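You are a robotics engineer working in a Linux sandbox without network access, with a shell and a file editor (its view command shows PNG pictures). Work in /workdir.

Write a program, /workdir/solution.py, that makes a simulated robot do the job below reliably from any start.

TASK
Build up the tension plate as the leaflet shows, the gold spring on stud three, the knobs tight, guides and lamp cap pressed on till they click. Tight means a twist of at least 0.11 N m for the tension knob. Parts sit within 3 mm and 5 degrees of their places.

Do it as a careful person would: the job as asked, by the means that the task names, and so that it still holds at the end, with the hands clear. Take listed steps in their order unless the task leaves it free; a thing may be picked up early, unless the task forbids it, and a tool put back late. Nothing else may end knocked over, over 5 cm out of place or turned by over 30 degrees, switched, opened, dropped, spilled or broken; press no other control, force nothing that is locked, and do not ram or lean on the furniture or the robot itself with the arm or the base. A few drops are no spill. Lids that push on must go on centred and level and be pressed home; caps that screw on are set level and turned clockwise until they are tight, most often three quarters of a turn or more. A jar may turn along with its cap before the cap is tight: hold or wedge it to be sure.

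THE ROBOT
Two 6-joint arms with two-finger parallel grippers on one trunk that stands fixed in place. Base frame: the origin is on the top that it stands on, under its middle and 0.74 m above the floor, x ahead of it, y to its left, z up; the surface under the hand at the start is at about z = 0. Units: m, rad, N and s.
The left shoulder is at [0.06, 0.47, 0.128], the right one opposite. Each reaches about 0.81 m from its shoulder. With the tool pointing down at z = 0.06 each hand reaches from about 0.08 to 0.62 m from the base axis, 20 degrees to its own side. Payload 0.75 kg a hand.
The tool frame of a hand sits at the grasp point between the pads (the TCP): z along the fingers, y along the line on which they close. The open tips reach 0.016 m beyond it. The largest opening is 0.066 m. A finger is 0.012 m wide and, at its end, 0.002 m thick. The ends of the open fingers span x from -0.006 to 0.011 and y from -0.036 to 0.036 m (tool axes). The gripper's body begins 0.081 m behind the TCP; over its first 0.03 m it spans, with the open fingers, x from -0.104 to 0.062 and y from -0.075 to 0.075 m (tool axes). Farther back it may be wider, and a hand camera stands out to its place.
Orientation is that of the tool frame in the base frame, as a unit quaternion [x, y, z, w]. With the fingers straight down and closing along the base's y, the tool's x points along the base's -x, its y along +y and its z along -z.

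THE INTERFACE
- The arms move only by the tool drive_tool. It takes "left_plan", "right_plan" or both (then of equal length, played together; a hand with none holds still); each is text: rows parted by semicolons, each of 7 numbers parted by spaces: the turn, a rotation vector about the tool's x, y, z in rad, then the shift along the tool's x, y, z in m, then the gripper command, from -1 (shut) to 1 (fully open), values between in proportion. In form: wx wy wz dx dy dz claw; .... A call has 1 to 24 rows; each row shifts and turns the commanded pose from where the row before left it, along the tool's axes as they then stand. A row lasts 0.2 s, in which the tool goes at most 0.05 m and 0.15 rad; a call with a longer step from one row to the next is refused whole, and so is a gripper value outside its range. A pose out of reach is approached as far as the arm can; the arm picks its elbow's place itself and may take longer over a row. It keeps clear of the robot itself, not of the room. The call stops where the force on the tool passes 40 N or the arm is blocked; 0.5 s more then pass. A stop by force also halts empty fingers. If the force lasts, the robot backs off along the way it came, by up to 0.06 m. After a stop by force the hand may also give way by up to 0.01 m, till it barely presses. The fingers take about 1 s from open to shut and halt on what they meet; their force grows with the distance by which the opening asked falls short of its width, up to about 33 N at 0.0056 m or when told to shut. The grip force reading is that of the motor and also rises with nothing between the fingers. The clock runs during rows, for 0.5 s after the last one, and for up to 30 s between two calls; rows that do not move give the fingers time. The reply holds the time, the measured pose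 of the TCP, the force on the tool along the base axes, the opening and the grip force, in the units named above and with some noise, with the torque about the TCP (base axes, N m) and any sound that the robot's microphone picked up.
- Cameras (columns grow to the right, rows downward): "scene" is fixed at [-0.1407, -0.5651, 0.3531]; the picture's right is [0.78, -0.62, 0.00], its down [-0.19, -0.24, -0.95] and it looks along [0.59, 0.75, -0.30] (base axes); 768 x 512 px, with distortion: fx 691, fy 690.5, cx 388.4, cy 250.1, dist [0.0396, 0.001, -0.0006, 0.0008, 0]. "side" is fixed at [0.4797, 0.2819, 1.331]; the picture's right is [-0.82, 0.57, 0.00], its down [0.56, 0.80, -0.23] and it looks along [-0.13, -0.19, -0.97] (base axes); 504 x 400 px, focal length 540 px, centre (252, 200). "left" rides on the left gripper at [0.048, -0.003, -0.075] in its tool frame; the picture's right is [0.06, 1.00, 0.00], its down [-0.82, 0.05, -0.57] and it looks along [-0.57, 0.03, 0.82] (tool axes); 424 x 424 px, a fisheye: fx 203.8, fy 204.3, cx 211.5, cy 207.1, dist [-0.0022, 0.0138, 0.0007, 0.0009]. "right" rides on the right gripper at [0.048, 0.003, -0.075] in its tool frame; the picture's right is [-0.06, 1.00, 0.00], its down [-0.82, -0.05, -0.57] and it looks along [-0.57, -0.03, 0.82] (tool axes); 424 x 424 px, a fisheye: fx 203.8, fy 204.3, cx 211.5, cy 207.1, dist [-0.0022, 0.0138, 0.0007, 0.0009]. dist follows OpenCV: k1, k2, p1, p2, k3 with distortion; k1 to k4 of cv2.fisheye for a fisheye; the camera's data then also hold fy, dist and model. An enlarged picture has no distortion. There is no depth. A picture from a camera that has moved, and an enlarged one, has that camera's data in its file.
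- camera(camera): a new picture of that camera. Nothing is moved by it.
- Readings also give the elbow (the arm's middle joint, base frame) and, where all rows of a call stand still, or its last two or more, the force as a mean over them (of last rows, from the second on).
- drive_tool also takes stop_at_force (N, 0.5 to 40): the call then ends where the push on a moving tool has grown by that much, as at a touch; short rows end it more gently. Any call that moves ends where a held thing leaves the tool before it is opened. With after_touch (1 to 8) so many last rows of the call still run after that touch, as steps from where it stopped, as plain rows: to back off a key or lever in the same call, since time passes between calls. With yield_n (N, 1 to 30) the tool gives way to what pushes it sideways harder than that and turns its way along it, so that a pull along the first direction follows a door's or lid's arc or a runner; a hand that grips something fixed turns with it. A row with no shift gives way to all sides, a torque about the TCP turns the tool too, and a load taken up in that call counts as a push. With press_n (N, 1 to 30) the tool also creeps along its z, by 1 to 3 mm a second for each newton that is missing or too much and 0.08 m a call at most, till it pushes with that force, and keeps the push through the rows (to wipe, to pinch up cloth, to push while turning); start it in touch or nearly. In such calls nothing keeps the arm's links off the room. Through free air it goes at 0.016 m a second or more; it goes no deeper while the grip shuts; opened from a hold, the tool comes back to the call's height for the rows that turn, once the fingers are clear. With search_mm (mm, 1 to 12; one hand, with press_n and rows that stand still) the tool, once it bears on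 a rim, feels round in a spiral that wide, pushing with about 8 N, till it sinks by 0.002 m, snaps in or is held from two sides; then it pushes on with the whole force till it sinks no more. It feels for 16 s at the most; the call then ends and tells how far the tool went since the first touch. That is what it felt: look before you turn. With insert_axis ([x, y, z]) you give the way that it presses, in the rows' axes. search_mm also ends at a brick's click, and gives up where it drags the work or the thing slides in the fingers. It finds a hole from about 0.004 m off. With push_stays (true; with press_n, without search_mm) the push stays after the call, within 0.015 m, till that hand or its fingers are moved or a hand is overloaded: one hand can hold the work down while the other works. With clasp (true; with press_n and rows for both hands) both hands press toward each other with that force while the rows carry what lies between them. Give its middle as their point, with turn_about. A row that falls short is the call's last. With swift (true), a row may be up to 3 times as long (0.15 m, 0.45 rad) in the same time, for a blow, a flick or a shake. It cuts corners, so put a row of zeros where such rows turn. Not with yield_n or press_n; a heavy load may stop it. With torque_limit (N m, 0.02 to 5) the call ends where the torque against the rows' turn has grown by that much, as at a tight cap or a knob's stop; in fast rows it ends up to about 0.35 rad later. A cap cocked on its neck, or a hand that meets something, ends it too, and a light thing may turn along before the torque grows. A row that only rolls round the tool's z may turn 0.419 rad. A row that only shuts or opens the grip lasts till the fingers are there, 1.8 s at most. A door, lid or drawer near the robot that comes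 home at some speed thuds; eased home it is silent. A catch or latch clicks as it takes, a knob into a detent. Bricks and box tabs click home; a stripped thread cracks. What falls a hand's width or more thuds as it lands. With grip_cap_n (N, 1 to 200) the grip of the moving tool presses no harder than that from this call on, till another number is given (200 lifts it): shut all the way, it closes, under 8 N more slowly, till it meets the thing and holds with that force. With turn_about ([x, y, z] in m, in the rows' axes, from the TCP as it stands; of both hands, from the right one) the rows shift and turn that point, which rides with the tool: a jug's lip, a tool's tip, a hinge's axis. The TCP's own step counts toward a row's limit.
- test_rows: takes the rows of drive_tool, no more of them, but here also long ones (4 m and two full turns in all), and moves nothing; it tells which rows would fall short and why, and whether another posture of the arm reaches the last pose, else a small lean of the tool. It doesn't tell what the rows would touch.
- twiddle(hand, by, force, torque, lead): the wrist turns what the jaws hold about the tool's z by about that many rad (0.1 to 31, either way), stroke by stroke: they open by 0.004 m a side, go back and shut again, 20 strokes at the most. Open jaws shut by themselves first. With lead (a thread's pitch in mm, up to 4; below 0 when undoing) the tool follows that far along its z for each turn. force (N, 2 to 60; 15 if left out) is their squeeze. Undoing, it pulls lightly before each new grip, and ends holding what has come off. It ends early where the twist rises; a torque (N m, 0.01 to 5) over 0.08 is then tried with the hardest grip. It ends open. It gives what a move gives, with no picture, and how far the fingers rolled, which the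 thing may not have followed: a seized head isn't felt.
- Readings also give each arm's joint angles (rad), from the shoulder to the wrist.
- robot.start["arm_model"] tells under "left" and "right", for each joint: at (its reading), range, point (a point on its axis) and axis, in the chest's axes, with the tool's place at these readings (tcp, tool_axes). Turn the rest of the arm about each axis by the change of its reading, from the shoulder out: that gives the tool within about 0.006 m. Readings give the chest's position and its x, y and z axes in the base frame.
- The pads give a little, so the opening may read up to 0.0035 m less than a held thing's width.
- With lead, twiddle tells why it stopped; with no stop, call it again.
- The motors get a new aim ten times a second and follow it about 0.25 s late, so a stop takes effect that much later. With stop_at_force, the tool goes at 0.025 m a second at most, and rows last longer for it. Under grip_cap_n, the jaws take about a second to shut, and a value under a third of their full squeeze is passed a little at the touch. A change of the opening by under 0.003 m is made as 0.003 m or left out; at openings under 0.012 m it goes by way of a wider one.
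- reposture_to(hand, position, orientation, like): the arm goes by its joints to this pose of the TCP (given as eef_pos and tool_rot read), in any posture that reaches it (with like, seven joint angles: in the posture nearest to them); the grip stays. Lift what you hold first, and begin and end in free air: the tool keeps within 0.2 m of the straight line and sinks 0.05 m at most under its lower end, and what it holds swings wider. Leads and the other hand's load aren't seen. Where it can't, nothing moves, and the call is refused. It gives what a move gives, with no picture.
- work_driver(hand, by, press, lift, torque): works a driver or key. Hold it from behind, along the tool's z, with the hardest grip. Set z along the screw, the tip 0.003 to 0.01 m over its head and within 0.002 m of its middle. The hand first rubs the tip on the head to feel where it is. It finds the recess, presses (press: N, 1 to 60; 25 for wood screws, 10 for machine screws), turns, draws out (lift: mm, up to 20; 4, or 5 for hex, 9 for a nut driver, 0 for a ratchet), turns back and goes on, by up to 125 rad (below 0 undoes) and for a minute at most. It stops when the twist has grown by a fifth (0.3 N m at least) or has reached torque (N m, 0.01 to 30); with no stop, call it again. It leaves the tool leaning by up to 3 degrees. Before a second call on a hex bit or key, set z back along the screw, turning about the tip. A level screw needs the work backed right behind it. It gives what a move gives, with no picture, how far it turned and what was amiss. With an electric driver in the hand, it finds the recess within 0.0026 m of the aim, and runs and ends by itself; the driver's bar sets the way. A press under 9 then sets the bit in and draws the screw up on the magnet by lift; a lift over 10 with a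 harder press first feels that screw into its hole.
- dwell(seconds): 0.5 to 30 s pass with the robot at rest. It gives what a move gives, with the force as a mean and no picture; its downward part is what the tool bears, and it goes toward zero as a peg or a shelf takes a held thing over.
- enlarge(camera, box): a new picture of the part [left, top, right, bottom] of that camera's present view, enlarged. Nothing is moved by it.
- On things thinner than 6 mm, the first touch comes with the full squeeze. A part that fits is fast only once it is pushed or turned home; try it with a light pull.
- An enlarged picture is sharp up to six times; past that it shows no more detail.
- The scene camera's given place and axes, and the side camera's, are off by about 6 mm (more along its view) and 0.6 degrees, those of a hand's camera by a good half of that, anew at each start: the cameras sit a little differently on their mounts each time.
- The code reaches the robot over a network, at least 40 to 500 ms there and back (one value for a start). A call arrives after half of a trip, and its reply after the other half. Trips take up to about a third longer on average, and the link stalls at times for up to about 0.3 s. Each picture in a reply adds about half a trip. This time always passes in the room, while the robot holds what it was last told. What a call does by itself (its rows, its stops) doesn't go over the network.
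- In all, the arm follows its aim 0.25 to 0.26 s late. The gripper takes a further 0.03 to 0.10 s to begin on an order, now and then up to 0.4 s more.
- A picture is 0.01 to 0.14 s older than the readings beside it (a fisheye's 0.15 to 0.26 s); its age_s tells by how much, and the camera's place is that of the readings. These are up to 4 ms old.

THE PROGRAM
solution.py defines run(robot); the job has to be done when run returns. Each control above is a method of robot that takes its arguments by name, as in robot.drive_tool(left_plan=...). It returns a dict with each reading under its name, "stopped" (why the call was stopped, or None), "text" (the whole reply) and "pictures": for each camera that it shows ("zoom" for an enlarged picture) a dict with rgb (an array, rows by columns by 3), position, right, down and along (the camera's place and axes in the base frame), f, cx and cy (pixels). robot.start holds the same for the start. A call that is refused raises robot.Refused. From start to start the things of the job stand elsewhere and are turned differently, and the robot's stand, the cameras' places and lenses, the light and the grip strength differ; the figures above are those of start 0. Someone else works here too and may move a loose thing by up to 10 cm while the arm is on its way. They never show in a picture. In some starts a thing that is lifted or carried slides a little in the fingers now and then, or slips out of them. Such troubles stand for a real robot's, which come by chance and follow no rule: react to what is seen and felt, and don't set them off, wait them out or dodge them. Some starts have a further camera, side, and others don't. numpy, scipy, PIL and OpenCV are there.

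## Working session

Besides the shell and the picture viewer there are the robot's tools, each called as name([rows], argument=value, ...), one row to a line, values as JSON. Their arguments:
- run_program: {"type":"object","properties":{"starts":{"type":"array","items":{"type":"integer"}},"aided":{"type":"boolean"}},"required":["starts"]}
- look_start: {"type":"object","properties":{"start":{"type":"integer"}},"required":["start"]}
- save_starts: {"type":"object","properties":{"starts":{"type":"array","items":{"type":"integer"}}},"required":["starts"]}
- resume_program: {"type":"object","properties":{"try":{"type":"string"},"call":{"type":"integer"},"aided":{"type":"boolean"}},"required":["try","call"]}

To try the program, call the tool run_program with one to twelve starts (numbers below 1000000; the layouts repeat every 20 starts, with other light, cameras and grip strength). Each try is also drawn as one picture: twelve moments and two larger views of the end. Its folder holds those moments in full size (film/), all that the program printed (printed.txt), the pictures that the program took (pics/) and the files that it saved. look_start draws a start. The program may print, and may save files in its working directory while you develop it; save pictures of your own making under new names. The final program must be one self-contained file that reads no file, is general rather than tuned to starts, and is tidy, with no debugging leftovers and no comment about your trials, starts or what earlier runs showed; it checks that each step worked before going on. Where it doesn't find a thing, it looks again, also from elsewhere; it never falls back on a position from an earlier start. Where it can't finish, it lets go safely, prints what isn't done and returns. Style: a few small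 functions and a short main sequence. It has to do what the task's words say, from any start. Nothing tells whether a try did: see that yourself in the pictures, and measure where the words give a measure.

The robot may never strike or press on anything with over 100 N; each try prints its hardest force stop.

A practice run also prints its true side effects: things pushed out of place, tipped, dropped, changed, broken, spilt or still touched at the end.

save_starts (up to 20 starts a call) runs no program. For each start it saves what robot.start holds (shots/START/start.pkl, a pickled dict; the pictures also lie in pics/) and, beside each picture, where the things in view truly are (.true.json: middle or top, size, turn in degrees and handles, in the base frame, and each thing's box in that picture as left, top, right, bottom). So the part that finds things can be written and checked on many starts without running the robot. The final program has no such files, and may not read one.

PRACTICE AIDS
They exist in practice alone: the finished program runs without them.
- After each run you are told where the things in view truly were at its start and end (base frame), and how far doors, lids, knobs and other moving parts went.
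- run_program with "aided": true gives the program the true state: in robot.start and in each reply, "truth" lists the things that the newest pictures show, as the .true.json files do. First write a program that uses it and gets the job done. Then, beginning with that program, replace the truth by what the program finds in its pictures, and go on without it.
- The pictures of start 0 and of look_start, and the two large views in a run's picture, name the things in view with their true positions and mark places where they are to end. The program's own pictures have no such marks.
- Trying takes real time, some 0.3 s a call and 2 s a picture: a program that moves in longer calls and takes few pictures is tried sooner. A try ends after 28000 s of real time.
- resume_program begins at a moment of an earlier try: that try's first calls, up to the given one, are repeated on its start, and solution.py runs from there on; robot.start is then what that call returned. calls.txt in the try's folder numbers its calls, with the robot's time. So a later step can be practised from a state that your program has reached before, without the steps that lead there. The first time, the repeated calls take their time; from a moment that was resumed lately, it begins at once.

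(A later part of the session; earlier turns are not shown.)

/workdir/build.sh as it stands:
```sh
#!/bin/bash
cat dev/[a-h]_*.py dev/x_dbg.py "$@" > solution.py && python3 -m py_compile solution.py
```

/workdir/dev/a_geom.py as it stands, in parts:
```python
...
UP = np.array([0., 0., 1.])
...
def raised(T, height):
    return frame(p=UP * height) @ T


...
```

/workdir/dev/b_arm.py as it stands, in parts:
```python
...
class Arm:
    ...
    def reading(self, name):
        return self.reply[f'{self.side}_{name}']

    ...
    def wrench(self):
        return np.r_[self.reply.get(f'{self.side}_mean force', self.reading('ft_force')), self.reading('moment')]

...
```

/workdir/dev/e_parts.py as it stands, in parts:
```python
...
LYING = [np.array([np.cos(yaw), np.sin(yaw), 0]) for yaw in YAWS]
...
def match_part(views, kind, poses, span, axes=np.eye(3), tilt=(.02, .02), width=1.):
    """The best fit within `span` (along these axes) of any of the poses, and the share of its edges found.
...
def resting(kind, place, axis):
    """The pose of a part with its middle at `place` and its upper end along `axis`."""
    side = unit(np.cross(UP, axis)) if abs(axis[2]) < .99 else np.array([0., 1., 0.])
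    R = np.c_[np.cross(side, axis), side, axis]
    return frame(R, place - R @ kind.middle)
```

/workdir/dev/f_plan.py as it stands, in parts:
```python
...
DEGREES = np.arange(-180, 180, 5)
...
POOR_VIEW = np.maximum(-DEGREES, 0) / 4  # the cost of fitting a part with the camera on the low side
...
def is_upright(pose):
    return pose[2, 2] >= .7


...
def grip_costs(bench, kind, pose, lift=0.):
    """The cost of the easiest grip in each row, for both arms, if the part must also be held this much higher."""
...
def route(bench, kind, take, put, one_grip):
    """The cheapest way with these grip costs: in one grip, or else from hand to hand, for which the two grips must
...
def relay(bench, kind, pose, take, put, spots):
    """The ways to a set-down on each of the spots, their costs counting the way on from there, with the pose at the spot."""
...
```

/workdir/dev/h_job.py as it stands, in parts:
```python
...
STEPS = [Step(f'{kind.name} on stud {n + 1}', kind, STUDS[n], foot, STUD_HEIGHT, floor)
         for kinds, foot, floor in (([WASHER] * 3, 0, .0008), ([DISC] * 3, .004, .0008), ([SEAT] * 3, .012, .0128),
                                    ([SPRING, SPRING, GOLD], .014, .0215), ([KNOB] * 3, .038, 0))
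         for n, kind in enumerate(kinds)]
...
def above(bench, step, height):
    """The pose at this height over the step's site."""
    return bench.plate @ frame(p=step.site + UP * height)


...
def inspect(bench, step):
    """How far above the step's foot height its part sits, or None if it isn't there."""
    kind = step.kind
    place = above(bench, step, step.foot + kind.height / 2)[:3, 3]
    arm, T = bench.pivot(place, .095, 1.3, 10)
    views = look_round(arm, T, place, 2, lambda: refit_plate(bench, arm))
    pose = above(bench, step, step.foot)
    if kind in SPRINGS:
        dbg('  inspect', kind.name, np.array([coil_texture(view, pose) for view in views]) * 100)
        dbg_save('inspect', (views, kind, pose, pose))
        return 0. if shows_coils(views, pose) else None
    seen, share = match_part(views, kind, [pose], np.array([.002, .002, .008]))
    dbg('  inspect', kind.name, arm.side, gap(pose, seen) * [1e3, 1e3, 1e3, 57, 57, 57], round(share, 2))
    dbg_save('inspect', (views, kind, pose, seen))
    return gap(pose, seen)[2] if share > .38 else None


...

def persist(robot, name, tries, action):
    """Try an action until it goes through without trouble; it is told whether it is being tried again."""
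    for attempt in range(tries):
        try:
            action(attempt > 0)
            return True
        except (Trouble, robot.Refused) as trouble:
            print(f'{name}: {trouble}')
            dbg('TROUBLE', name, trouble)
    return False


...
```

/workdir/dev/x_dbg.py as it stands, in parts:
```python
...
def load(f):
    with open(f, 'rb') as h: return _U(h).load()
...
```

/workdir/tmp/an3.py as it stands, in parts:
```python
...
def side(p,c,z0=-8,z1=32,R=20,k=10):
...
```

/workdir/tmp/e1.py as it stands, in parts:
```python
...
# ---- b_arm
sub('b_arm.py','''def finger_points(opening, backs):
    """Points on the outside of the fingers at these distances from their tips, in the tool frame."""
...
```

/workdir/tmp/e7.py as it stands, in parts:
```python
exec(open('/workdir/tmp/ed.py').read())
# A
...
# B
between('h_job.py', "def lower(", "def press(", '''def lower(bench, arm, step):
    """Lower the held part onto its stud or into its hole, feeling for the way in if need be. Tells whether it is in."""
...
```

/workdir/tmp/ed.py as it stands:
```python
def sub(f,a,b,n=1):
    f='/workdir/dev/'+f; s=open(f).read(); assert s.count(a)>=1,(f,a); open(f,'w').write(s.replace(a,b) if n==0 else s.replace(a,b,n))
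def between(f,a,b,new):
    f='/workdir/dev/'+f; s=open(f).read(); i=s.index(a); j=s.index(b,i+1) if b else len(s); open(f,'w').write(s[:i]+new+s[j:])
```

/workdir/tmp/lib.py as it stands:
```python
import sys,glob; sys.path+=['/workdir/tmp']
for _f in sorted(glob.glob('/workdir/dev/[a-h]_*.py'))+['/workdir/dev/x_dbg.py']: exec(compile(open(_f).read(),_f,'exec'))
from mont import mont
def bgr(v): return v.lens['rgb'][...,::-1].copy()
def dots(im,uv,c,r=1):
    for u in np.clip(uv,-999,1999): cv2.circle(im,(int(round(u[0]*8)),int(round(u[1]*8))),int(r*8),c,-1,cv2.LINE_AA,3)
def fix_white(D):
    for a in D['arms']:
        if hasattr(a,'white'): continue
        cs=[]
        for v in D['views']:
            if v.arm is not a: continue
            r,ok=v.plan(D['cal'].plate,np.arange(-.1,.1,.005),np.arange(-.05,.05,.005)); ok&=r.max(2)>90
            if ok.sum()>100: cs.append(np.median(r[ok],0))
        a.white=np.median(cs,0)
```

```bash
cd /workdir && cat > tmp/e8.py <<'EOF'
exec(open('/workdir/tmp/ed.py').read())
sub('h_job.py', "seen, share = match_part(views, kind, [pose], np.array([.002, .002, .008]))", "seen, share = match_part(views, kind, [raised(pose, by) for by in np.linspace(-.006, .006, 5)], np.full(3, .002))")
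sub('h_job.py', "if share > .38 else None", "if share > .33 else None")
sub('b_arm.py', "np.r_[self.reply.get(f'{self.side}_mean force', self.reading('ft_force')), self.reading('moment')]", "np.r_[self.reading('ft_force'), self.reading('moment')]")
sub('h_job.py', '''        except (Trouble, robot.Refused) as trouble:
            print(f'{name}: {trouble}')
            dbg('TROUBLE', name, trouble)
''', '''        except Exception as trouble:
            print(f'{name}: {trouble}')
            dbg('TROUBLE', name, trouble, '' if isinstance(trouble, Trouble) else 'BUG ' + __import__('traceback').format_exc())
''')
sub('h_job.py', "def persist(robot, name,", "def persist(name,")
sub('h_job.py', "persist(robot, ", "persist(", 0)
sub('y_chaos.py', "persist(robot, ", "persist(", 0)
EOF
python3 tmp/e8.py; cat > tmp/r9.py <<'EOF'
exec(open('tmp/lib.py').read())
def dbg(*a): pass
for run in ('032_start200','032_start219'):
    b=load(sorted(glob.glob(f'runs/{run}/state*.pkl'),key=lambda f:int(f.split('state')[1][:-4]))[-1])
    spots=[np.array([x,y,.006]) for x,y in ((.2,0),(.18,-.2),(.17,.2),(.25,-.08))]
    for step in (STEPS[0],STEPS[6],STEPS[9],STEPS[12],STEPS[15],STEPS[18]):
        kind=step.kind; goal=above(b,step,step.foot); put=grip_costs(b,kind,goal,step.gate+.016-step.foot)+POOR_VIEW
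        for axis in (UP,-UP,LYING[3],LYING[9]):
            pose=resting(kind,np.array([.3,-.3,.006+(kind.height/2 if axis[2] else kind.radius)]),axis)
            take=grip_costs(b,kind,pose); way=route(b,kind,take,put,is_upright(pose))
            w2,st=min(relay(b,kind,pose,take,put,spots),key=lambda o:o[0].cost)
            print(run[-3:],kind.name.split()[-1],axis,'direct',round(way.cost,1),way.picker.side[0],DEGREES[way.grip],way.fitter.side[0],DEGREES[way.pitch],'least',round(take.min()+put.min(),1),'| relay',round(w2.cost,1),w2.picker.side[0],w2.grip//72,DEGREES[w2.grip%72],w2.fitter.side[0],DEGREES[w2.pitch%72],st[:3,2])
EOF
time python3 tmp/r9.py | cut -c1-160 | head -48
```

```text
200 washer [0. 0. 1.] direct 27.1 r -35 r -35 least 0.1 | relay 7.1 r 0 0 r 0 [0. 0. 1.]
200 washer [-0. -0. -1.] direct 0.1 r -180 l 0 least 0.1 | relay 7.1 r 0 -180 r -180 [-0. -0. -1.]
200 washer [-0.71 -0.71  0.  ] direct 0.7 r 90 l 0 least 0.1 | relay 7.7 r 0 90 l 0 [0. 0. 1.]
200 washer [ 0.71 -0.71  0.  ] direct 0.7 r -90 l 0 least 0.1 | relay 7.7 r 0 -90 l 0 [0. 0. 1.]
200 seat [0. 0. 1.] direct 24.9 r -35 r -35 least 0.1 | relay 7.1 r 0 0 r 0 [0. 0. 1.]
200 seat [-0. -0. -1.] direct 0.1 r -180 l 0 least 0.1 | relay 7.1 r 0 -180 r -180 [-0. -0. -1.]
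200 seat [-0.71 -0.71  0.  ] direct 0.7 r 90 l 0 least 0.1 | relay 7.7 r 0 90 l 0 [0. 0. 1.]
200 seat [ 0.71 -0.71  0.  ] direct 0.7 r -90 l 0 least 0.1 | relay 7.7 r 0 -90 l 0 [0. 0. 1.]
200 spring [0. 0. 1.] direct 20.9 r 35 r 35 least 0.1 | relay 7.1 r 0 0 r 0 [0. 0. 1.]
200 spring [-0. -0. -1.] direct 0.1 r -180 l 0 least 0.1 | relay 7.1 r 0 -180 r -180 [-0. -0. -1.]
200 spring [-0.71 -0.71  0.  ] direct 0.1 r 90 l 0 least 0.1 | relay 7.1 r 3 -180 r -180 [-0.5   0.87  0.  ]
200 spring [ 0.71 -0.71  0.  ] direct 0.1 r -90 l 0 least 0.1 | relay 7.1 r 0 -90 r -90 [-0.5   0.87  0.  ]
200 knob [0. 0. 1.] direct 25.6 r -35 r -35 least 0.1 | relay 7.1 r 0 0 r 0 [0. 0. 1.]
200 knob [-0. -0. -1.] direct 0.1 r -180 l 0 least 0.1 | relay 7.1 r 0 -180 r -180 [-0. -0. -1.]
200 knob [-0.71 -0.71  0.  ] direct 0.7 r 90 l 0 least 0.1 | relay 7.7 r 0 90 l 0 [0. 0. 1.]
200 knob [ 0.71 -0.71  0.  ] direct 0.7 r -90 l 0 least 0.1 | relay 7.7 r 0 -90 l 0 [0. 0. 1.]
200 guide [0. 0. 1.] direct 10.1 r 20 r 20 least 0.1 | relay 7.1 r 0 0 r 0 [0. 0. 1.]
200 guide [-0. -0. -1.] direct 0.1 r -180 l 0 least 0.1 | relay 7.1 r 0 -180 r -180 [-0. -0. -1.]
200 guide [-0.71 -0.71  0.  ] direct 0.1 r 90 l 0 least 0.1 | relay 7.1 r 3 -180 r -180 [-0.5   0.87  0.  ]
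200 guide [ 0.71 -0.71  0.  ] direct 0.1 r -90 l 0 least 0.1 | relay 7.1 r 0 -90 r -90 [-0.5   0.87  0.  ]
200 cap [0. 0. 1.] direct inf l -180 l -180 least 3.9 | relay 11.7 r 0 0 r 0 [0. 0. 1.]
200 cap [-0. -0. -1.] direct 3.9 r -180 l 5 least 3.9 | relay 10.9 r 0 -180 r -180 [-0. -0. -1.]
200 cap [-0.71 -0.71  0.  ] direct 6.5 r 105 l 5 least 3.9 | relay 12.3 r 0 90 l 0 [0. 0. 1.]
200 cap [ 0.71 -0.71  0.  ] direct 6.5 r -105 l 5 least 3.9 | relay 12.3 r 0 -90 l 0 [0. 0. 1.]
219 washer [0. 0. 1.] direct inf l -180 l -180 least 0.0 | relay 7.0 r 0 0 r 0 [0. 0. 1.]
219 washer [-0. -0. -1.] direct 0.0 r -180 l 0 least 0.0 | relay 7.0 r 0 -180 r -180 [-0. -0. -1.]
219 washer [-0.71 -0.71  0.  ] direct 0.6 r 90 l 0 least 0.0 | relay 7.6 r 0 90 l 0 [0. 0. 1.]
219 washer [ 0.71 -0.71  0.  ] direct 0.6 r -90 l 0 least 0.0 | relay 7.6 r 0 -90 l 0 [0. 0. 1.]
219 seat [0. 0. 1.] direct inf l -180 l -180 least 0.0 | relay 7.0 r 0 0 r 0 [0. 0. 1.]
219 seat [-0. -0. -1.] direct 0.0 r -180 l 0 least 0.0 | relay 7.0 r 0 -180 r -180 [-0. -0. -1.]
219 seat [-0.71 -0.71  0.  ] direct 0.6 r 90 l 0 least 0.0 | relay 7.6 r 0 90 l 0 [0. 0. 1.]
219 seat [ 0.71 -0.71  0.  ] direct 0.6 r -90 l 0 least 0.0 | relay 7.6 r 0 -90 l 0 [0. 0. 1.]
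219 spring [0. 0. 1.] direct inf l -180 l -180 least 0.0 | relay 7.0 r 0 0 r 0 [0. 0. 1.]
219 spring [-0. -0. -1.] direct 0.0 r -180 l 0 least 0.0 | relay 7.0 r 0 -180 r -180 [-0. -0. -1.]
219 spring [-0.71 -0.71  0.  ] direct 0.0 r 90 l 0 least 0.0 | relay 7.0 r 3 -180 r -180 [-0.5   0.87  0.  ]
219 spring [ 0.71 -0.71  0.  ] direct 0.0 r -90 l 0 least 0.0 | relay 7.0 r 0 -90 r -90 [-0.5   0.87  0.  ]
219 knob [0. 0. 1.] direct inf l -180 l -180 least 0.0 | relay 7.0 r 0 0 r 0 [0. 0. 1.]
219 knob [-0. -0. -1.] direct 0.0 r -180 l 0 least 0.0 | relay 7.0 r 0 -180 r -180 [-0. -0. -1.]
219 knob [-0.71 -0.71  0.  ] direct 0.6 r 90 l 0 least 0.0 | relay 7.6 r 0 90 l 0 [0. 0. 1.]
219 knob [ 0.71 -0.71  0.  ] direct 0.6 r -90 l 0 least 0.0 | relay 7.6 r 0 -90 l 0 [0. 0. 1.]
219 guide [0. 0. 1.] direct inf l -180 l -180 least 0.0 | relay 7.0 r 0 0 r 0 [0. 0. 1.]
219 guide [-0. -0. -1.] direct 0.0 r -180 l 0 least 0.0 | relay 7.0 r 0 -180 r -180 [-0. -0. -1.]
219 guide [-0.71 -0.71  0.  ] direct 0.0 r 90 l 0 least 0.0 | relay 7.0 r 3 -180 r -180 [-0.5   0.87  0.  ]
219 guide [ 0.71 -0.71  0.  ] direct 0.0 r -90 l 0 least 0.0 | relay 7.0 r 0 -90 r -90 [-0.5   0.87  0.  ]
219 cap [0. 0. 1.] direct 30.1 r -35 r -35 least 0.0 | relay 7.0 r 0 0 r 0 [0. 0. 1.]
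219 cap [-0. -0. -1.] direct 0.0 r -180 l 0 least 0.0 | relay 7.0 r 0 -180 r -180 [-0. -0. -1.]
219 cap [-0.71 -0.71  0.  ] direct 0.6 r 90 l 0 least 0.0 | relay 7.6 r 0 90 l 0 [0. 0. 1.]
219 cap [ 0.71 -0.71  0.  ] direct 0.6 r -90 l 0 least 0.0 | relay 7.6 r 0 -90 l 0 [0. 0. 1.]
real	0m18.722s
user	0m18.467s
sys	0m0.404s
```

```bash
cd /workdir && ./build.sh
```

```text
(no output)
```

run_program(starts=[220,223,228,229,231,235,236,239,225,221,232,238])

```text
start 220: the program ran to its end; ended at 2911 s after 1430 calls; force stops 1, the hardest at 41 N; side effects: none; picture: runs/033_start220/film.png
truly, at the start (base frame, m): tension plate middle [0.388, 0.13, 0.039], turned -6.0 degrees; felt washer middle [0.273, 0.394, 0.027], turned 0.0 degrees; tension disc middle [0.343, 0.395, 0.029], turned 0.0 degrees; spring seat middle [0.413, 0.395, 0.029], turned 0.0 degrees; spring middle [0.346, -0.199, 0.03], turned 0.0 degrees; felt washer middle [0.273, 0.332, 0.027], turned 0.0 degrees; tension disc middle [0.343, 0.333, 0.029], turned 0.0 degrees; spring seat middle [0.413, 0.333, 0.029], turned 0.0 degrees; spring middle [0.346, -0.075, 0.03], turned 0.0 degrees; felt washer middle [0.274, 0.27, 0.027], turned 0.0 degrees; tension disc middle [0.344, 0.271, 0.029], turned 0.0 degrees; spring seat middle [0.414, 0.271, 0.029], turned 0.0 degrees; spring middle [0.346, -0.137, 0.03], turned 0.0 degrees; tension knob middle [0.416, -0.075, 0.031], turned 0.0 degrees; thread guide middle [0.199, -0.057, 0.013], turned -2.0 degrees; tension knob middle [0.416, -0.137, 0.031], turned 0.0 degrees
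truly, at the end (base frame, m): tension plate middle [0.388, 0.132, 0.039], turned -5.0 degrees; felt washer middle [0.443, 0.144, 0.032], turned 21.0 degrees; tension disc middle [0.443, 0.144, 0.038], turned 28.0 degrees; spring seat middle [0.443, 0.145, 0.046], turned -78.0 degrees; spring middle [0.378, 0.151, 0.053], turned -49.0 degrees; tension disc middle [0.377, 0.151, 0.038], turned 86.0 degrees; spring seat middle [0.378, 0.15, 0.046], turned 27.0 degrees; spring middle [0.312, 0.156, 0.053], turned -49.0 degrees; tension disc middle [0.312, 0.157, 0.038], turned -141.0 degrees; spring seat middle [0.312, 0.157, 0.046], turned 100.0 degrees; spring middle [0.444, 0.144, 0.053], turned -4.0 degrees; tension knob middle [0.312, 0.157, 0.071], turned 175.0 degrees; thread guide middle [0.372, 0.097, 0.034], turned 55.0 degrees; tension knob middle [0.377, 0.151, 0.071], turned 156.0 degrees; thread guide middle [0.307, 0.103, 0.034], turned 56.0 degrees; tension knob middle [0.443, 0.144, 0.071], turned -98.0 degrees
done: felt washer on stud 1
done: felt washer on stud 2
done: felt washer on stud 3
done: tension disc on stud 1
done: tension disc on stud 2
done: tension disc on stud 3
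done: spring seat on stud 1
done: spring seat on stud 2
done: spring seat on stud 3
done: silver spring on stud 1
done: silver spring on stud 2
done: gold spring on stud 3
done: tension knob on stud 1
done: tension knob on stud 2
done: tension knob on stud 3
done: thread guide in hole 1
done: thread guide in hole 2
done: thread guide in hole 3
done: lamp cap

start 223: the program ran to its end; ended at 2738 s after 1304 calls; force stops 0; side effects: none; picture: runs/033_start223/film.png
truly, at the start (base frame, m): tension plate middle [0.202, 0.036, 0.037], turned 176.0 degrees; felt washer middle [0.252, 0.293, 0.027], turned 2.0 degrees; tension disc middle [0.322, 0.295, 0.029], turned 2.0 degrees; spring seat middle [0.392, 0.297, 0.029], turned 2.0 degrees; spring middle [0.339, -0.299, 0.03], turned 2.0 degrees; felt washer middle [0.254, 0.231, 0.027], turned 2.0 degrees; tension disc middle [0.324, 0.233, 0.029], turned 2.0 degrees; spring seat middle [0.394, 0.235, 0.029], turned 2.0 degrees; spring middle [0.335, -0.175, 0.03], turned 2.0 degrees; felt washer middle [0.255, 0.169, 0.027], turned 2.0 degrees; tension disc middle [0.325, 0.171, 0.029], turned 2.0 degrees; spring seat middle [0.395, 0.173, 0.029], turned 2.0 degrees; spring middle [0.337, -0.237, 0.03], turned 2.0 degrees; tension knob middle [0.405, -0.173, 0.031], turned 2.0 degrees; thread guide middle [0.199, -0.16, 0.013], turned -103.0 degrees; tension knob middle [0.407, -0.235, 0.031], turned 2.0 degrees
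truly, at the end (base frame, m): tension plate middle [0.209, 0.039, 0.037], turned -178.0 degrees; felt washer middle [0.155, 0.019, 0.03], turned -150.0 degrees; tension disc middle [0.156, 0.018, 0.036], turned -132.0 degrees; spring seat middle [0.156, 0.019, 0.044], turned -133.0 degrees; spring middle [0.22, 0.02, 0.052], turned -41.0 degrees; felt washer middle [0.222, 0.021, 0.031], turned 95.0 degrees; tension disc middle [0.222, 0.021, 0.037], turned -105.0 degrees; spring seat middle [0.221, 0.021, 0.045], turned -131.0 degrees; spring middle [0.287, 0.024, 0.053], turned 124.0 degrees; felt washer middle [0.288, 0.024, 0.032], turned -84.0 degrees; tension disc middle [0.287, 0.024, 0.038], turned -12.0 degrees; spring seat middle [0.287, 0.024, 0.046], turned -58.0 degrees; spring middle [0.154, 0.018, 0.051], turned -116.0 degrees; tension knob middle [0.287, 0.024, 0.071], turned 90.0 degrees; thread guide middle [0.219, 0.075, 0.032], turned -118.0 degrees; tension knob middle [0.221, 0.021, 0.07], turned 76.0 degrees
done: felt washer on stud 1
done: felt washer on stud 2
done: felt washer on stud 3
done: tension disc on stud 1
done: tension disc on stud 2
done: tension disc on stud 3
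done: spring seat on stud 1
done: spring seat on stud 2
done: spring seat on stud 3
done: silver spring on stud 1
done: silver spring on stud 2
done: gold spring on stud 3
tension knob on stud 1: the fingers do not get round the knob
done: tension knob on stud 1
done: tension knob on stud 2
done: tension knob on stud 3
done: thread guide in hole 1
done: thread guide in hole 2
done: thread guide in hole 3
done: lamp cap

start 228: the program ran to its end; ended at 2868 s after 1440 calls; force stops 0; side effects: none; picture: runs/033_start228/film.png
truly, at the start (base frame, m): tension plate middle [0.378, 0.013, 0.039], turned 72.0 degrees; felt washer middle [0.279, 0.316, 0.027], turned 0.0 degrees; tension disc middle [0.349, 0.316, 0.029], turned 0.0 degrees; spring seat middle [0.419, 0.317, 0.029], turned 0.0 degrees; spring middle [0.351, -0.278, 0.03], turned 0.0 degrees; felt washer middle [0.279, 0.254, 0.027], turned 0.0 degrees; tension disc middle [0.349, 0.254, 0.029], turned 0.0 degrees; spring seat middle [0.419, 0.255, 0.029], turned 0.0 degrees; spring middle [0.351, -0.154, 0.03], turned 0.0 degrees; felt washer middle [0.279, 0.192, 0.027], turned 0.0 degrees; tension disc middle [0.349, 0.192, 0.029], turned 0.0 degrees; spring seat middle [0.419, 0.193, 0.029], turned 0.0 degrees; spring middle [0.351, -0.216, 0.03], turned 0.0 degrees; tension knob middle [0.421, -0.153, 0.031], turned 0.0 degrees; thread guide middle [0.239, -0.342, 0.006], turned -78.0 degrees; tension knob middle [0.421, -0.215, 0.031], turned 0.0 degrees
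truly, at the end (base frame, m): tension plate middle [0.374, 0.015, 0.039], turned 72.0 degrees; felt washer middle [0.374, 0.072, 0.032], turned 45.0 degrees; tension disc middle [0.373, 0.072, 0.038], turned -66.0 degrees; spring seat middle [0.373, 0.072, 0.046], turned 53.0 degrees; spring middle [0.352, 0.008, 0.053], turned -6.0 degrees; felt washer middle [0.353, 0.009, 0.032], turned -19.0 degrees; tension disc middle [0.354, 0.01, 0.038], turned -122.0 degrees; spring seat middle [0.353, 0.009, 0.046], turned -131.0 degrees; spring middle [0.332, -0.054, 0.053], turned 161.0 degrees; felt washer middle [0.332, -0.053, 0.032], turned -50.0 degrees; tension disc middle [0.333, -0.054, 0.038], turned -68.0 degrees; spring seat middle [0.333, -0.054, 0.046], turned -33.0 degrees; spring middle [0.374, 0.073, 0.053], turned -18.0 degrees; tension knob middle [0.333, -0.054, 0.071], turned -26.0 degrees; thread guide middle [0.425, 0.055, 0.034], turned -47.0 degrees; tension knob middle [0.353, 0.009, 0.071], turned -48.0 degrees
done: felt washer on stud 1
done: felt washer on stud 2
done: felt washer on stud 3
done: tension disc on stud 1
done: tension disc on stud 2
done: tension disc on stud 3
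done: spring seat on stud 1
done: spring seat on stud 2
done: spring seat on stud 3
done: silver spring on stud 1
done: silver spring on stud 2
done: gold spring on stud 3
done: tension knob on stud 1
done: tension knob on stud 2
done: tension knob on stud 3
done: thread guide in hole 1
done: thread guide in hole 2
done: thread guide in hole 3
done: lamp cap

start 229: the program ran to its end; ended at 2924 s after 1384 calls; force stops 0; side effects: none; picture: runs/033_start229/film.png
truly, at the start (base frame, m): tension plate middle [0.305, 0.107, 0.039], turned -21.0 degrees; felt washer middle [0.27, 0.414, 0.027], turned 0.0 degrees; tension disc middle [0.34, 0.414, 0.029], turned 0.0 degrees; spring seat middle [0.41, 0.415, 0.029], turned 0.0 degrees; spring middle [0.345, -0.18, 0.03], turned 0.0 degrees; felt washer middle [0.271, 0.352, 0.027], turned 0.0 degrees; tension disc middle [0.341, 0.352, 0.029], turned 0.0 degrees; spring seat middle [0.411, 0.353, 0.029], turned 0.0 degrees; spring middle [0.344, -0.056, 0.03], turned 0.0 degrees; felt washer middle [0.271, 0.29, 0.027], turned 0.0 degrees; tension disc middle [0.341, 0.29, 0.029], turned 0.0 degrees; spring seat middle [0.411, 0.291, 0.029], turned 0.0 degrees; spring middle [0.345, -0.118, 0.03], turned 0.0 degrees; tension knob middle [0.414, -0.055, 0.031], turned 0.0 degrees; thread guide middle [0.493, -0.191, 0.012], turned 151.0 degrees; tension knob middle [0.415, -0.117, 0.031], turned 0.0 degrees
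truly, at the end (base frame, m): tension plate middle [0.303, 0.111, 0.039], turned -21.0 degrees; felt washer middle [0.36, 0.109, 0.032], turned 165.0 degrees; tension disc middle [0.36, 0.109, 0.038], turned 9.0 degrees; spring seat middle [0.36, 0.109, 0.046], turned 172.0 degrees; spring middle [0.299, 0.133, 0.053], turned -109.0 degrees; felt washer middle [0.298, 0.133, 0.032], turned 129.0 degrees; tension disc middle [0.297, 0.132, 0.038], turned 52.0 degrees; spring seat middle [0.298, 0.132, 0.046], turned 94.0 degrees; spring middle [0.237, 0.157, 0.053], turned 114.0 degrees; felt washer middle [0.236, 0.156, 0.032], turned -155.0 degrees; tension disc middle [0.236, 0.155, 0.038], turned 114.0 degrees; spring seat middle [0.236, 0.156, 0.046], turned -171.0 degrees; spring middle [0.359, 0.11, 0.053], turned 70.0 degrees; tension knob middle [0.236, 0.156, 0.071], turned 111.0 degrees; thread guide middle [0.34, 0.059, 0.034], turned 71.0 degrees; tension knob middle [0.298, 0.132, 0.071], turned -143.0 degrees
done: felt washer on stud 1
done: felt washer on stud 2
done: felt washer on stud 3
done: tension disc on stud 1
done: tension disc on stud 2
done: tension disc on stud 3
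done: spring seat on stud 1
done: spring seat on stud 2
done: spring seat on stud 3
done: silver spring on stud 1
done: silver spring on stud 2
done: gold spring on stud 3
done: tension knob on stud 1
done: tension knob on stud 2
done: tension knob on stud 3
done: thread guide in hole 1
done: thread guide in hole 2
done: thread guide in hole 3
done: lamp cap

start 231: the program ran to its end; ended at 2851 s after 1400 calls; force stops 0; side effects: none; picture: runs/033_start231/film.png
truly, at the start (base frame, m): tension plate middle [0.345, 0.2, 0.039], turned -90.0 degrees; felt washer middle [0.285, 0.497, 0.027], turned 0.0 degrees; tension disc middle [0.355, 0.497, 0.029], turned 0.0 degrees; spring seat middle [0.425, 0.497, 0.029], turned 0.0 degrees; spring middle [0.355, -0.097, 0.03], turned 0.0 degrees; felt washer middle [0.285, 0.435, 0.027], turned 0.0 degrees; tension disc middle [0.355, 0.435, 0.029], turned 0.0 degrees; spring seat middle [0.425, 0.435, 0.029], turned 0.0 degrees; spring middle [0.355, 0.027, 0.03], turned 0.0 degrees; felt washer middle [0.285, 0.373, 0.027], turned 0.0 degrees; tension disc middle [0.355, 0.373, 0.029], turned 0.0 degrees; spring seat middle [0.425, 0.373, 0.029], turned 0.0 degrees; spring middle [0.355, -0.035, 0.03], turned 0.0 degrees; tension knob middle [0.425, 0.027, 0.031], turned 0.0 degrees; thread guide middle [0.498, 0.179, 0.012], turned 169.0 degrees; tension knob middle [0.425, -0.035, 0.031], turned 0.0 degrees
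truly, at the end (base frame, m): tension plate middle [0.342, 0.202, 0.039], turned -90.0 degrees; felt washer middle [0.36, 0.148, 0.032], turned -145.0 degrees; tension disc middle [0.36, 0.148, 0.038], turned -165.0 degrees; spring seat middle [0.36, 0.148, 0.046], turned -156.0 degrees; spring middle [0.361, 0.214, 0.053], turned 46.0 degrees; felt washer middle [0.36, 0.214, 0.032], turned 164.0 degrees; tension disc middle [0.36, 0.213, 0.038], turned -37.0 degrees; spring seat middle [0.36, 0.214, 0.046], turned 167.0 degrees; spring middle [0.362, 0.279, 0.053], turned -115.0 degrees; felt washer middle [0.36, 0.279, 0.032], turned 1.0 degrees; tension disc middle [0.36, 0.28, 0.038], turned 90.0 degrees; spring seat middle [0.361, 0.279, 0.046], turned -133.0 degrees; spring middle [0.36, 0.148, 0.053], turned 83.0 degrees; tension knob middle [0.36, 0.28, 0.071], turned 26.0 degrees; thread guide middle [0.306, 0.28, 0.034], turned -32.0 degrees; tension knob middle [0.36, 0.214, 0.071], turned 68.0 degrees
done: felt washer on stud 1
done: felt washer on stud 2
done: felt washer on stud 3
done: tension disc on stud 1
done: tension disc on stud 2
done: tension disc on stud 3
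done: spring seat on stud 1
done: spring seat on stud 2
done: spring seat on stud 3
done: silver spring on stud 1
done: silver spring on stud 2
done: gold spring on stud 3
done: tension knob on stud 1
done: tension knob on stud 2
done: tension knob on stud 3
done: thread guide in hole 1
done: thread guide in hole 2
done: thread guide in hole 3
done: lamp cap

start 235: the program ran to its end; ended at 3164 s after 1409 calls; force stops 1, the hardest at 41 N; side effects: none; picture: runs/033_start235/film.png
truly, at the start (base frame, m): tension plate middle [0.341, 0.105, 0.039], turned -90.0 degrees; felt washer middle [0.282, 0.402, 0.027], turned 0.0 degrees; tension disc middle [0.352, 0.402, 0.029], turned 0.0 degrees; spring seat middle [0.422, 0.401, 0.029], turned 0.0 degrees; spring middle [0.349, -0.192, 0.03], turned 0.0 degrees; felt washer middle [0.282, 0.34, 0.027], turned 0.0 degrees; tension disc middle [0.352, 0.34, 0.029], turned 0.0 degrees; spring seat middle [0.422, 0.339, 0.029], turned 0.0 degrees; spring middle [0.35, -0.068, 0.03], turned 0.0 degrees; felt washer middle [0.281, 0.278, 0.027], turned 0.0 degrees; tension disc middle [0.351, 0.278, 0.029], turned 0.0 degrees; spring seat middle [0.421, 0.277, 0.029], turned 0.0 degrees; spring middle [0.349, -0.13, 0.03], turned 0.0 degrees; tension knob middle [0.42, -0.069, 0.031], turned 0.0 degrees; thread guide middle [0.287, -0.251, 0.008], turned -10.0 degrees; tension knob middle [0.419, -0.131, 0.031], turned 0.0 degrees
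truly, at the end (base frame, m): tension plate middle [0.339, 0.106, 0.039], turned -90.0 degrees; felt washer middle [0.358, 0.053, 0.032], turned -157.0 degrees; tension disc middle [0.358, 0.053, 0.038], turned -134.0 degrees; spring seat middle [0.357, 0.053, 0.046], turned -132.0 degrees; spring middle [0.356, 0.118, 0.053], turned -128.0 degrees; felt washer middle [0.357, 0.118, 0.032], turned -179.0 degrees; tension disc middle [0.357, 0.118, 0.038], turned -179.0 degrees; spring seat middle [0.357, 0.118, 0.046], turned -30.0 degrees; spring middle [0.355, 0.184, 0.053], turned -134.0 degrees; felt washer middle [0.357, 0.184, 0.032], turned 137.0 degrees; tension disc middle [0.357, 0.184, 0.038], turned 1.0 degrees; spring seat middle [0.357, 0.184, 0.046], turned 121.0 degrees; spring middle [0.358, 0.053, 0.053], turned 44.0 degrees; tension knob middle [0.357, 0.184, 0.071], turned 135.0 degrees; thread guide middle [0.303, 0.052, 0.034], turned -133.0 degrees; tension knob middle [0.357, 0.118, 0.071], turned -102.0 degrees
done: felt washer on stud 1
done: felt washer on stud 2
done: felt washer on stud 3
done: tension disc on stud 1
done: tension disc on stud 2
done: tension disc on stud 3
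done: spring seat on stud 1
done: spring seat on stud 2
done: spring seat on stud 3
done: silver spring on stud 1
done: silver spring on stud 2
done: gold spring on stud 3
done: tension knob on stud 1
done: tension knob on stud 2
done: tension knob on stud 3
done: thread guide in hole 1
done: thread guide in hole 2
done: thread guide in hole 3
done: lamp cap

start 236: the program ran to its end; ended at 2756 s after 1353 calls; force stops 1, the hardest at 41 N; side effects: none; picture: runs/033_start236/film.png
truly, at the start (base frame, m): tension plate middle [0.18, 0.161, 0.037], turned 4.0 degrees; felt washer middle [0.264, 0.486, 0.027], turned 2.0 degrees; tension disc middle [0.334, 0.488, 0.029], turned 2.0 degrees; spring seat middle [0.404, 0.49, 0.029], turned 2.0 degrees; spring middle [0.35, -0.106, 0.03], turned 2.0 degrees; felt washer middle [0.266, 0.424, 0.027], turned 2.0 degrees; tension disc middle [0.336, 0.426, 0.029], turned 2.0 degrees; spring seat middle [0.406, 0.428, 0.029], turned 2.0 degrees; spring middle [0.347, 0.018, 0.03], turned 2.0 degrees; felt washer middle [0.267, 0.362, 0.027], turned 2.0 degrees; tension disc middle [0.337, 0.364, 0.029], turned 2.0 degrees; spring seat middle [0.407, 0.366, 0.029], turned 2.0 degrees; spring middle [0.349, -0.044, 0.03], turned 2.0 degrees; tension knob middle [0.417, 0.02, 0.031], turned 2.0 degrees; thread guide middle [0.497, 0.089, 0.013], turned 59.0 degrees; tension knob middle [0.419, -0.042, 0.031], turned 2.0 degrees
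truly, at the end (base frame, m): tension plate middle [0.176, 0.164, 0.037], turned 1.0 degrees; felt washer middle [0.23, 0.183, 0.032], turned -50.0 degrees; tension disc middle [0.23, 0.183, 0.038], turned -59.0 degrees; spring seat middle [0.229, 0.183, 0.046], turned 0.0 degrees; spring middle [0.164, 0.182, 0.05], turned 139.0 degrees; felt washer middle [0.164, 0.182, 0.029], turned 136.0 degrees; tension disc middle [0.164, 0.182, 0.035], turned 93.0 degrees; spring seat middle [0.164, 0.182, 0.043], turned 123.0 degrees; spring middle [0.097, 0.181, 0.048], turned 118.0 degrees; felt washer middle [0.098, 0.181, 0.027], turned -26.0 degrees; tension disc middle [0.098, 0.181, 0.033], turned -173.0 degrees; spring seat middle [0.098, 0.181, 0.041], turned -30.0 degrees; spring middle [0.229, 0.183, 0.053], turned -55.0 degrees; tension knob middle [0.097, 0.181, 0.066], turned -122.0 degrees; thread guide middle [0.165, 0.128, 0.032], turned 99.0 degrees; tension knob middle [0.163, 0.182, 0.069], turned -90.0 degrees
done: felt washer on stud 1
done: felt washer on stud 2
done: felt washer on stud 3
done: tension disc on stud 1
done: tension disc on stud 2
done: tension disc on stud 3
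done: spring seat on stud 1
done: spring seat on stud 2
done: spring seat on stud 3
done: silver spring on stud 1
done: silver spring on stud 2
done: gold spring on stud 3
done: tension knob on stud 1
done: tension knob on stud 2
done: tension knob on stud 3
done: thread guide in hole 1
done: thread guide in hole 2
done: thread guide in hole 3
done: lamp cap

start 239: the program ran to its end; ended at 2506 s after 1323 calls; force stops 0; side effects: none; picture: runs/033_start239/film.png
truly, at the start (base frame, m): tension plate middle [0.367, 0.161, 0.039], turned -174.0 degrees; felt washer middle [0.289, 0.509, 0.027], turned 0.0 degrees; tension disc middle [0.359, 0.508, 0.029], turned 0.0 degrees; spring seat middle [0.429, 0.508, 0.029], turned 0.0 degrees; spring middle [0.358, -0.086, 0.03], turned 0.0 degrees; felt washer middle [0.289, 0.447, 0.027], turned 0.0 degrees; tension disc middle [0.359, 0.446, 0.029], turned 0.0 degrees; spring seat middle [0.429, 0.446, 0.029], turned 0.0 degrees; spring middle [0.358, 0.038, 0.03], turned 0.0 degrees; felt washer middle [0.289, 0.385, 0.027], turned 0.0 degrees; tension disc middle [0.359, 0.384, 0.029], turned 0.0 degrees; spring seat middle [0.429, 0.384, 0.029], turned 0.0 degrees; spring middle [0.358, -0.024, 0.03], turned 0.0 degrees; tension knob middle [0.428, 0.038, 0.031], turned 0.0 degrees; thread guide middle [0.515, 0.219, 0.013], turned 44.0 degrees; tension knob middle [0.428, -0.024, 0.031], turned 0.0 degrees
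truly, at the end (base frame, m): tension plate middle [0.366, 0.165, 0.039], turned -174.0 degrees; felt washer middle [0.314, 0.142, 0.032], turned 113.0 degrees; tension disc middle [0.314, 0.142, 0.038], turned 104.0 degrees; spring seat middle [0.314, 0.141, 0.046], turned 124.0 degrees; spring middle [0.381, 0.148, 0.053], turned 3.0 degrees; felt washer middle [0.38, 0.148, 0.032], turned -103.0 degrees; tension disc middle [0.38, 0.148, 0.038], turned 63.0 degrees; spring seat middle [0.379, 0.148, 0.046], turned -119.0 degrees; spring middle [0.447, 0.154, 0.053], turned 168.0 degrees; felt washer middle [0.446, 0.155, 0.032], turned 33.0 degrees; tension disc middle [0.445, 0.155, 0.038], turned 6.0 degrees; spring seat middle [0.445, 0.155, 0.046], turned 36.0 degrees; spring middle [0.314, 0.142, 0.053], turned 166.0 degrees; tension knob middle [0.445, 0.155, 0.071], turned -57.0 degrees; thread guide middle [0.44, 0.208, 0.034], turned -143.0 degrees; tension knob middle [0.38, 0.148, 0.071], turned -14.0 degrees
done: felt washer on stud 1
done: felt washer on stud 2
done: felt washer on stud 3
done: tension disc on stud 1
done: tension disc on stud 2
done: tension disc on stud 3
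done: spring seat on stud 1
done: spring seat on stud 2
done: spring seat on stud 3
done: silver spring on stud 1
done: silver spring on stud 2
done: gold spring on stud 3
done: tension knob on stud 1
done: tension knob on stud 2
done: tension knob on stud 3
done: thread guide in hole 1
done: thread guide in hole 2
done: thread guide in hole 3
done: lamp cap

start 225: the program ran to its end; ended at 3295 s after 1685 calls; force stops 0; side effects: none; picture: runs/033_start225/film.png
truly, at the start (base frame, m): tension plate middle [0.39, 0.201, 0.039], turned 78.0 degrees; felt washer middle [0.277, 0.49, 0.027], turned 1.0 degrees; tension disc middle [0.347, 0.491, 0.029], turned 1.0 degrees; spring seat middle [0.417, 0.492, 0.029], turned 1.0 degrees; spring middle [0.355, -0.103, 0.03], turned 1.0 degrees; felt washer middle [0.278, 0.428, 0.027], turned 1.0 degrees; tension disc middle [0.348, 0.429, 0.029], turned 1.0 degrees; spring seat middle [0.418, 0.43, 0.029], turned 1.0 degrees; spring middle [0.353, 0.021, 0.03], turned 1.0 degrees; felt washer middle [0.278, 0.366, 0.027], turned 1.0 degrees; tension disc middle [0.348, 0.367, 0.029], turned 1.0 degrees; spring seat middle [0.418, 0.368, 0.029], turned 1.0 degrees; spring middle [0.354, -0.041, 0.03], turned 1.0 degrees; tension knob middle [0.423, 0.022, 0.031], turned 1.0 degrees; thread guide middle [0.167, 0.172, 0.006], turned -40.0 degrees; tension knob middle [0.424, -0.04, 0.031], turned 1.0 degrees
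truly, at the end (base frame, m): tension plate middle [0.383, 0.204, 0.039], turned 77.0 degrees; felt washer middle [0.378, 0.261, 0.032], turned 25.0 degrees; tension disc middle [0.378, 0.261, 0.038], turned 16.0 degrees; spring seat middle [0.378, 0.261, 0.046], turned 16.0 degrees; spring middle [0.363, 0.196, 0.053], turned 78.0 degrees; felt washer middle [0.363, 0.197, 0.032], turned 148.0 degrees; tension disc middle [0.363, 0.197, 0.038], turned 168.0 degrees; spring seat middle [0.363, 0.197, 0.046], turned 152.0 degrees; spring middle [0.348, 0.133, 0.053], turned -166.0 degrees; felt washer middle [0.348, 0.132, 0.032], turned 168.0 degrees; tension disc middle [0.348, 0.132, 0.038], turned -55.0 degrees; spring seat middle [0.348, 0.132, 0.046], turned -70.0 degrees; spring middle [0.379, 0.261, 0.053], turned 48.0 degrees; tension knob middle [0.348, 0.132, 0.071], turned 18.0 degrees; thread guide middle [0.416, 0.184, 0.034], turned -12.0 degrees; tension knob middle [0.363, 0.197, 0.071], turned 157.0 degrees
done: felt washer on stud 1
done: felt washer on stud 2
done: felt washer on stud 3
done: tension disc on stud 1
done: tension disc on stud 2
done: tension disc on stud 3
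done: spring seat on stud 1
done: spring seat on stud 2
done: spring seat on stud 3
done: silver spring on stud 1
done: silver spring on stud 2
done: gold spring on stud 3
done: tension knob on stud 1
done: tension knob on stud 2
done: tension knob on stud 3
done: thread guide in hole 1
thread guide in hole 2: the fingers did not get round the thread guide
thread guide in hole 2: the thread guide is not in its place
done: thread guide in hole 2
done: thread guide in hole 3
done: lamp cap

start 221: the program ran to its end; ended at 3260 s after 1683 calls; force stops 1, the hardest at 41 N; side effects: none; picture: runs/033_start221/film.png
truly, at the start (base frame, m): tension plate middle [0.383, 0.142, 0.039], turned -176.0 degrees; felt washer middle [0.29, 0.385, 0.027], turned -1.0 degrees; tension disc middle [0.36, 0.383, 0.029], turned -1.0 degrees; spring seat middle [0.43, 0.382, 0.029], turned -1.0 degrees; spring middle [0.351, -0.211, 0.03], turned -1.0 degrees; felt washer middle [0.289, 0.323, 0.027], turned -1.0 degrees; tension disc middle [0.359, 0.321, 0.029], turned -1.0 degrees; spring seat middle [0.429, 0.32, 0.029], turned -1.0 degrees; spring middle [0.353, -0.087, 0.03], turned -1.0 degrees; felt washer middle [0.288, 0.261, 0.027], turned -1.0 degrees; tension disc middle [0.358, 0.259, 0.029], turned -1.0 degrees; spring seat middle [0.428, 0.258, 0.029], turned -1.0 degrees; spring middle [0.352, -0.149, 0.03], turned -1.0 degrees; tension knob middle [0.423, -0.088, 0.031], turned -1.0 degrees; thread guide middle [0.209, 0.021, 0.012], turned 125.0 degrees; tension knob middle [0.422, -0.15, 0.031], turned -1.0 degrees
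truly, at the end (base frame, m): tension plate middle [0.381, 0.146, 0.039], turned -176.0 degrees; felt washer middle [0.328, 0.124, 0.032], turned 139.0 degrees; tension disc middle [0.328, 0.124, 0.038], turned 137.0 degrees; spring seat middle [0.328, 0.124, 0.046], turned 115.0 degrees; spring middle [0.393, 0.128, 0.053], turned -73.0 degrees; felt washer middle [0.394, 0.129, 0.032], turned -29.0 degrees; tension disc middle [0.394, 0.129, 0.038], turned -85.0 degrees; spring seat middle [0.394, 0.129, 0.046], turned -14.0 degrees; spring middle [0.459, 0.133, 0.053], turned -60.0 degrees; felt washer middle [0.461, 0.133, 0.032], turned 46.0 degrees; tension disc middle [0.46, 0.133, 0.038], turned -92.0 degrees; spring seat middle [0.46, 0.134, 0.046], turned 31.0 degrees; spring middle [0.328, 0.123, 0.053], turned 133.0 degrees; tension knob middle [0.46, 0.134, 0.071], turned -38.0 degrees; thread guide middle [0.456, 0.187, 0.035], turned -86.0 degrees; tension knob middle [0.394, 0.129, 0.071], turned -135.0 degrees
done: felt washer on stud 1
done: felt washer on stud 2
done: felt washer on stud 3
done: tension disc on stud 1
done: tension disc on stud 2
done: tension disc on stud 3
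done: spring seat on stud 1
done: spring seat on stud 2
done: spring seat on stud 3
done: silver spring on stud 1
done: silver spring on stud 2
done: gold spring on stud 3
tension knob on stud 1: the tension knob is no longer where it was
done: tension knob on stud 1
done: tension knob on stud 2
done: tension knob on stud 3
thread guide in hole 1: the thread guide is not in its place
thread guide in hole 1: the thread guide is no longer where it was
done: thread guide in hole 1
done: thread guide in hole 2
done: thread guide in hole 3
done: lamp cap

start 232: the program ran to its end; ended at 3333 s after 1473 calls; force stops 0; side effects: none; picture: runs/033_start232/film.png
truly, at the start (base frame, m): tension plate middle [0.321, 0.142, 0.039], turned 9.0 degrees; felt washer middle [0.26, 0.392, 0.027], turned 3.0 degrees; tension disc middle [0.33, 0.396, 0.029], turned 3.0 degrees; spring seat middle [0.4, 0.399, 0.029], turned 3.0 degrees; spring middle [0.359, -0.197, 0.03], turned 3.0 degrees; felt washer middle [0.263, 0.33, 0.027], turned 3.0 degrees; tension disc middle [0.333, 0.334, 0.029], turned 3.0 degrees; spring seat middle [0.403, 0.337, 0.029], turned 3.0 degrees; spring middle [0.353, -0.074, 0.03], turned 3.0 degrees; felt washer middle [0.266, 0.268, 0.027], turned 3.0 degrees; tension disc middle [0.336, 0.272, 0.029], turned 3.0 degrees; spring seat middle [0.406, 0.275, 0.029], turned 3.0 degrees; spring middle [0.356, -0.136, 0.03], turned 3.0 degrees; tension knob middle [0.423, -0.07, 0.031], turned 3.0 degrees; thread guide middle [0.504, 0.087, 0.013], turned 38.0 degrees; tension knob middle [0.426, -0.132, 0.031], turned 3.0 degrees
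truly, at the end (base frame, m): tension plate middle [0.32, 0.144, 0.039], turned 9.0 degrees; felt washer middle [0.37, 0.171, 0.032], turned 82.0 degrees; tension disc middle [0.37, 0.171, 0.038], turned 42.0 degrees; spring seat middle [0.37, 0.171, 0.046], turned 42.0 degrees; spring middle [0.306, 0.161, 0.053], turned -57.0 degrees; felt washer middle [0.305, 0.16, 0.032], turned -60.0 degrees; tension disc middle [0.305, 0.161, 0.038], turned -141.0 degrees; spring seat middle [0.305, 0.161, 0.046], turned 144.0 degrees; spring middle [0.24, 0.151, 0.053], turned 155.0 degrees; felt washer middle [0.24, 0.15, 0.032], turned -123.0 degrees; tension disc middle [0.239, 0.15, 0.038], turned -168.0 degrees; spring seat middle [0.239, 0.15, 0.046], turned -125.0 degrees; spring middle [0.37, 0.171, 0.053], turned -57.0 degrees; tension knob middle [0.24, 0.15, 0.071], turned -126.0 degrees; thread guide middle [0.313, 0.107, 0.035], turned 57.0 degrees; tension knob middle [0.305, 0.16, 0.071], turned -97.0 degrees
done: felt washer on stud 1
done: felt washer on stud 2
done: felt washer on stud 3
done: tension disc on stud 1
done: tension disc on stud 2
done: tension disc on stud 3
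done: spring seat on stud 1
done: spring seat on stud 2
done: spring seat on stud 3
done: silver spring on stud 1
done: silver spring on stud 2
gold spring on stud 3: a part slipped out of the right hand
done: gold spring on stud 3
done: tension knob on stud 1
done: tension knob on stud 2
done: tension knob on stud 3
done: thread guide in hole 1
done: thread guide in hole 2
done: thread guide in hole 3
done: lamp cap

start 238: the program ran to its end; ended at 2496 s after 1311 calls; force stops 0; side effects: none; picture: runs/033_start238/film.png
truly, at the start (base frame, m): tension plate middle [0.329, 0.216, 0.039], turned -90.0 degrees; felt washer middle [0.269, 0.513, 0.027], turned 0.0 degrees; tension disc middle [0.339, 0.513, 0.029], turned 0.0 degrees; spring seat middle [0.409, 0.513, 0.029], turned 0.0 degrees; spring middle [0.339, -0.081, 0.03], turned 0.0 degrees; felt washer middle [0.269, 0.451, 0.027], turned 0.0 degrees; tension disc middle [0.339, 0.451, 0.029], turned 0.0 degrees; spring seat middle [0.409, 0.451, 0.029], turned 0.0 degrees; spring middle [0.339, 0.043, 0.03], turned 0.0 degrees; felt washer middle [0.269, 0.389, 0.027], turned 0.0 degrees; tension disc middle [0.339, 0.389, 0.029], turned 0.0 degrees; spring seat middle [0.409, 0.389, 0.029], turned 0.0 degrees; spring middle [0.339, -0.019, 0.03], turned 0.0 degrees; tension knob middle [0.409, 0.043, 0.031], turned 0.0 degrees; thread guide middle [0.421, 0.111, 0.013], turned 96.0 degrees; tension knob middle [0.409, -0.019, 0.031], turned 0.0 degrees
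truly, at the end (base frame, m): tension plate middle [0.326, 0.217, 0.039], turned -89.0 degrees; felt washer middle [0.345, 0.164, 0.032], turned -173.0 degrees; tension disc middle [0.345, 0.163, 0.038], turned -165.0 degrees; spring seat middle [0.346, 0.164, 0.046], turned -154.0 degrees; spring middle [0.344, 0.228, 0.053], turned 167.0 degrees; felt washer middle [0.344, 0.23, 0.032], turned 136.0 degrees; tension disc middle [0.344, 0.23, 0.038], turned 139.0 degrees; spring seat middle [0.344, 0.23, 0.046], turned 12.0 degrees; spring middle [0.343, 0.294, 0.053], turned 137.0 degrees; felt washer middle [0.343, 0.296, 0.032], turned 137.0 degrees; tension disc middle [0.343, 0.296, 0.038], turned 91.0 degrees; spring seat middle [0.344, 0.296, 0.046], turned 121.0 degrees; spring middle [0.345, 0.163, 0.053], turned 90.0 degrees; tension knob middle [0.343, 0.295, 0.071], turned 151.0 degrees; thread guide middle [0.289, 0.295, 0.034], turned 3.0 degrees; tension knob middle [0.344, 0.229, 0.071], turned 85.0 degrees
done: felt washer on stud 1
done: felt washer on stud 2
done: felt washer on stud 3
done: tension disc on stud 1
done: tension disc on stud 2
done: tension disc on stud 3
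done: spring seat on stud 1
done: spring seat on stud 2
done: spring seat on stud 3
done: silver spring on stud 1
done: silver spring on stud 2
done: gold spring on stud 3
done: tension knob on stud 1
done: tension knob on stud 2
done: tension knob on stud 3
done: thread guide in hole 1
done: thread guide in hole 2
done: thread guide in hole 3
done: lamp cap
```

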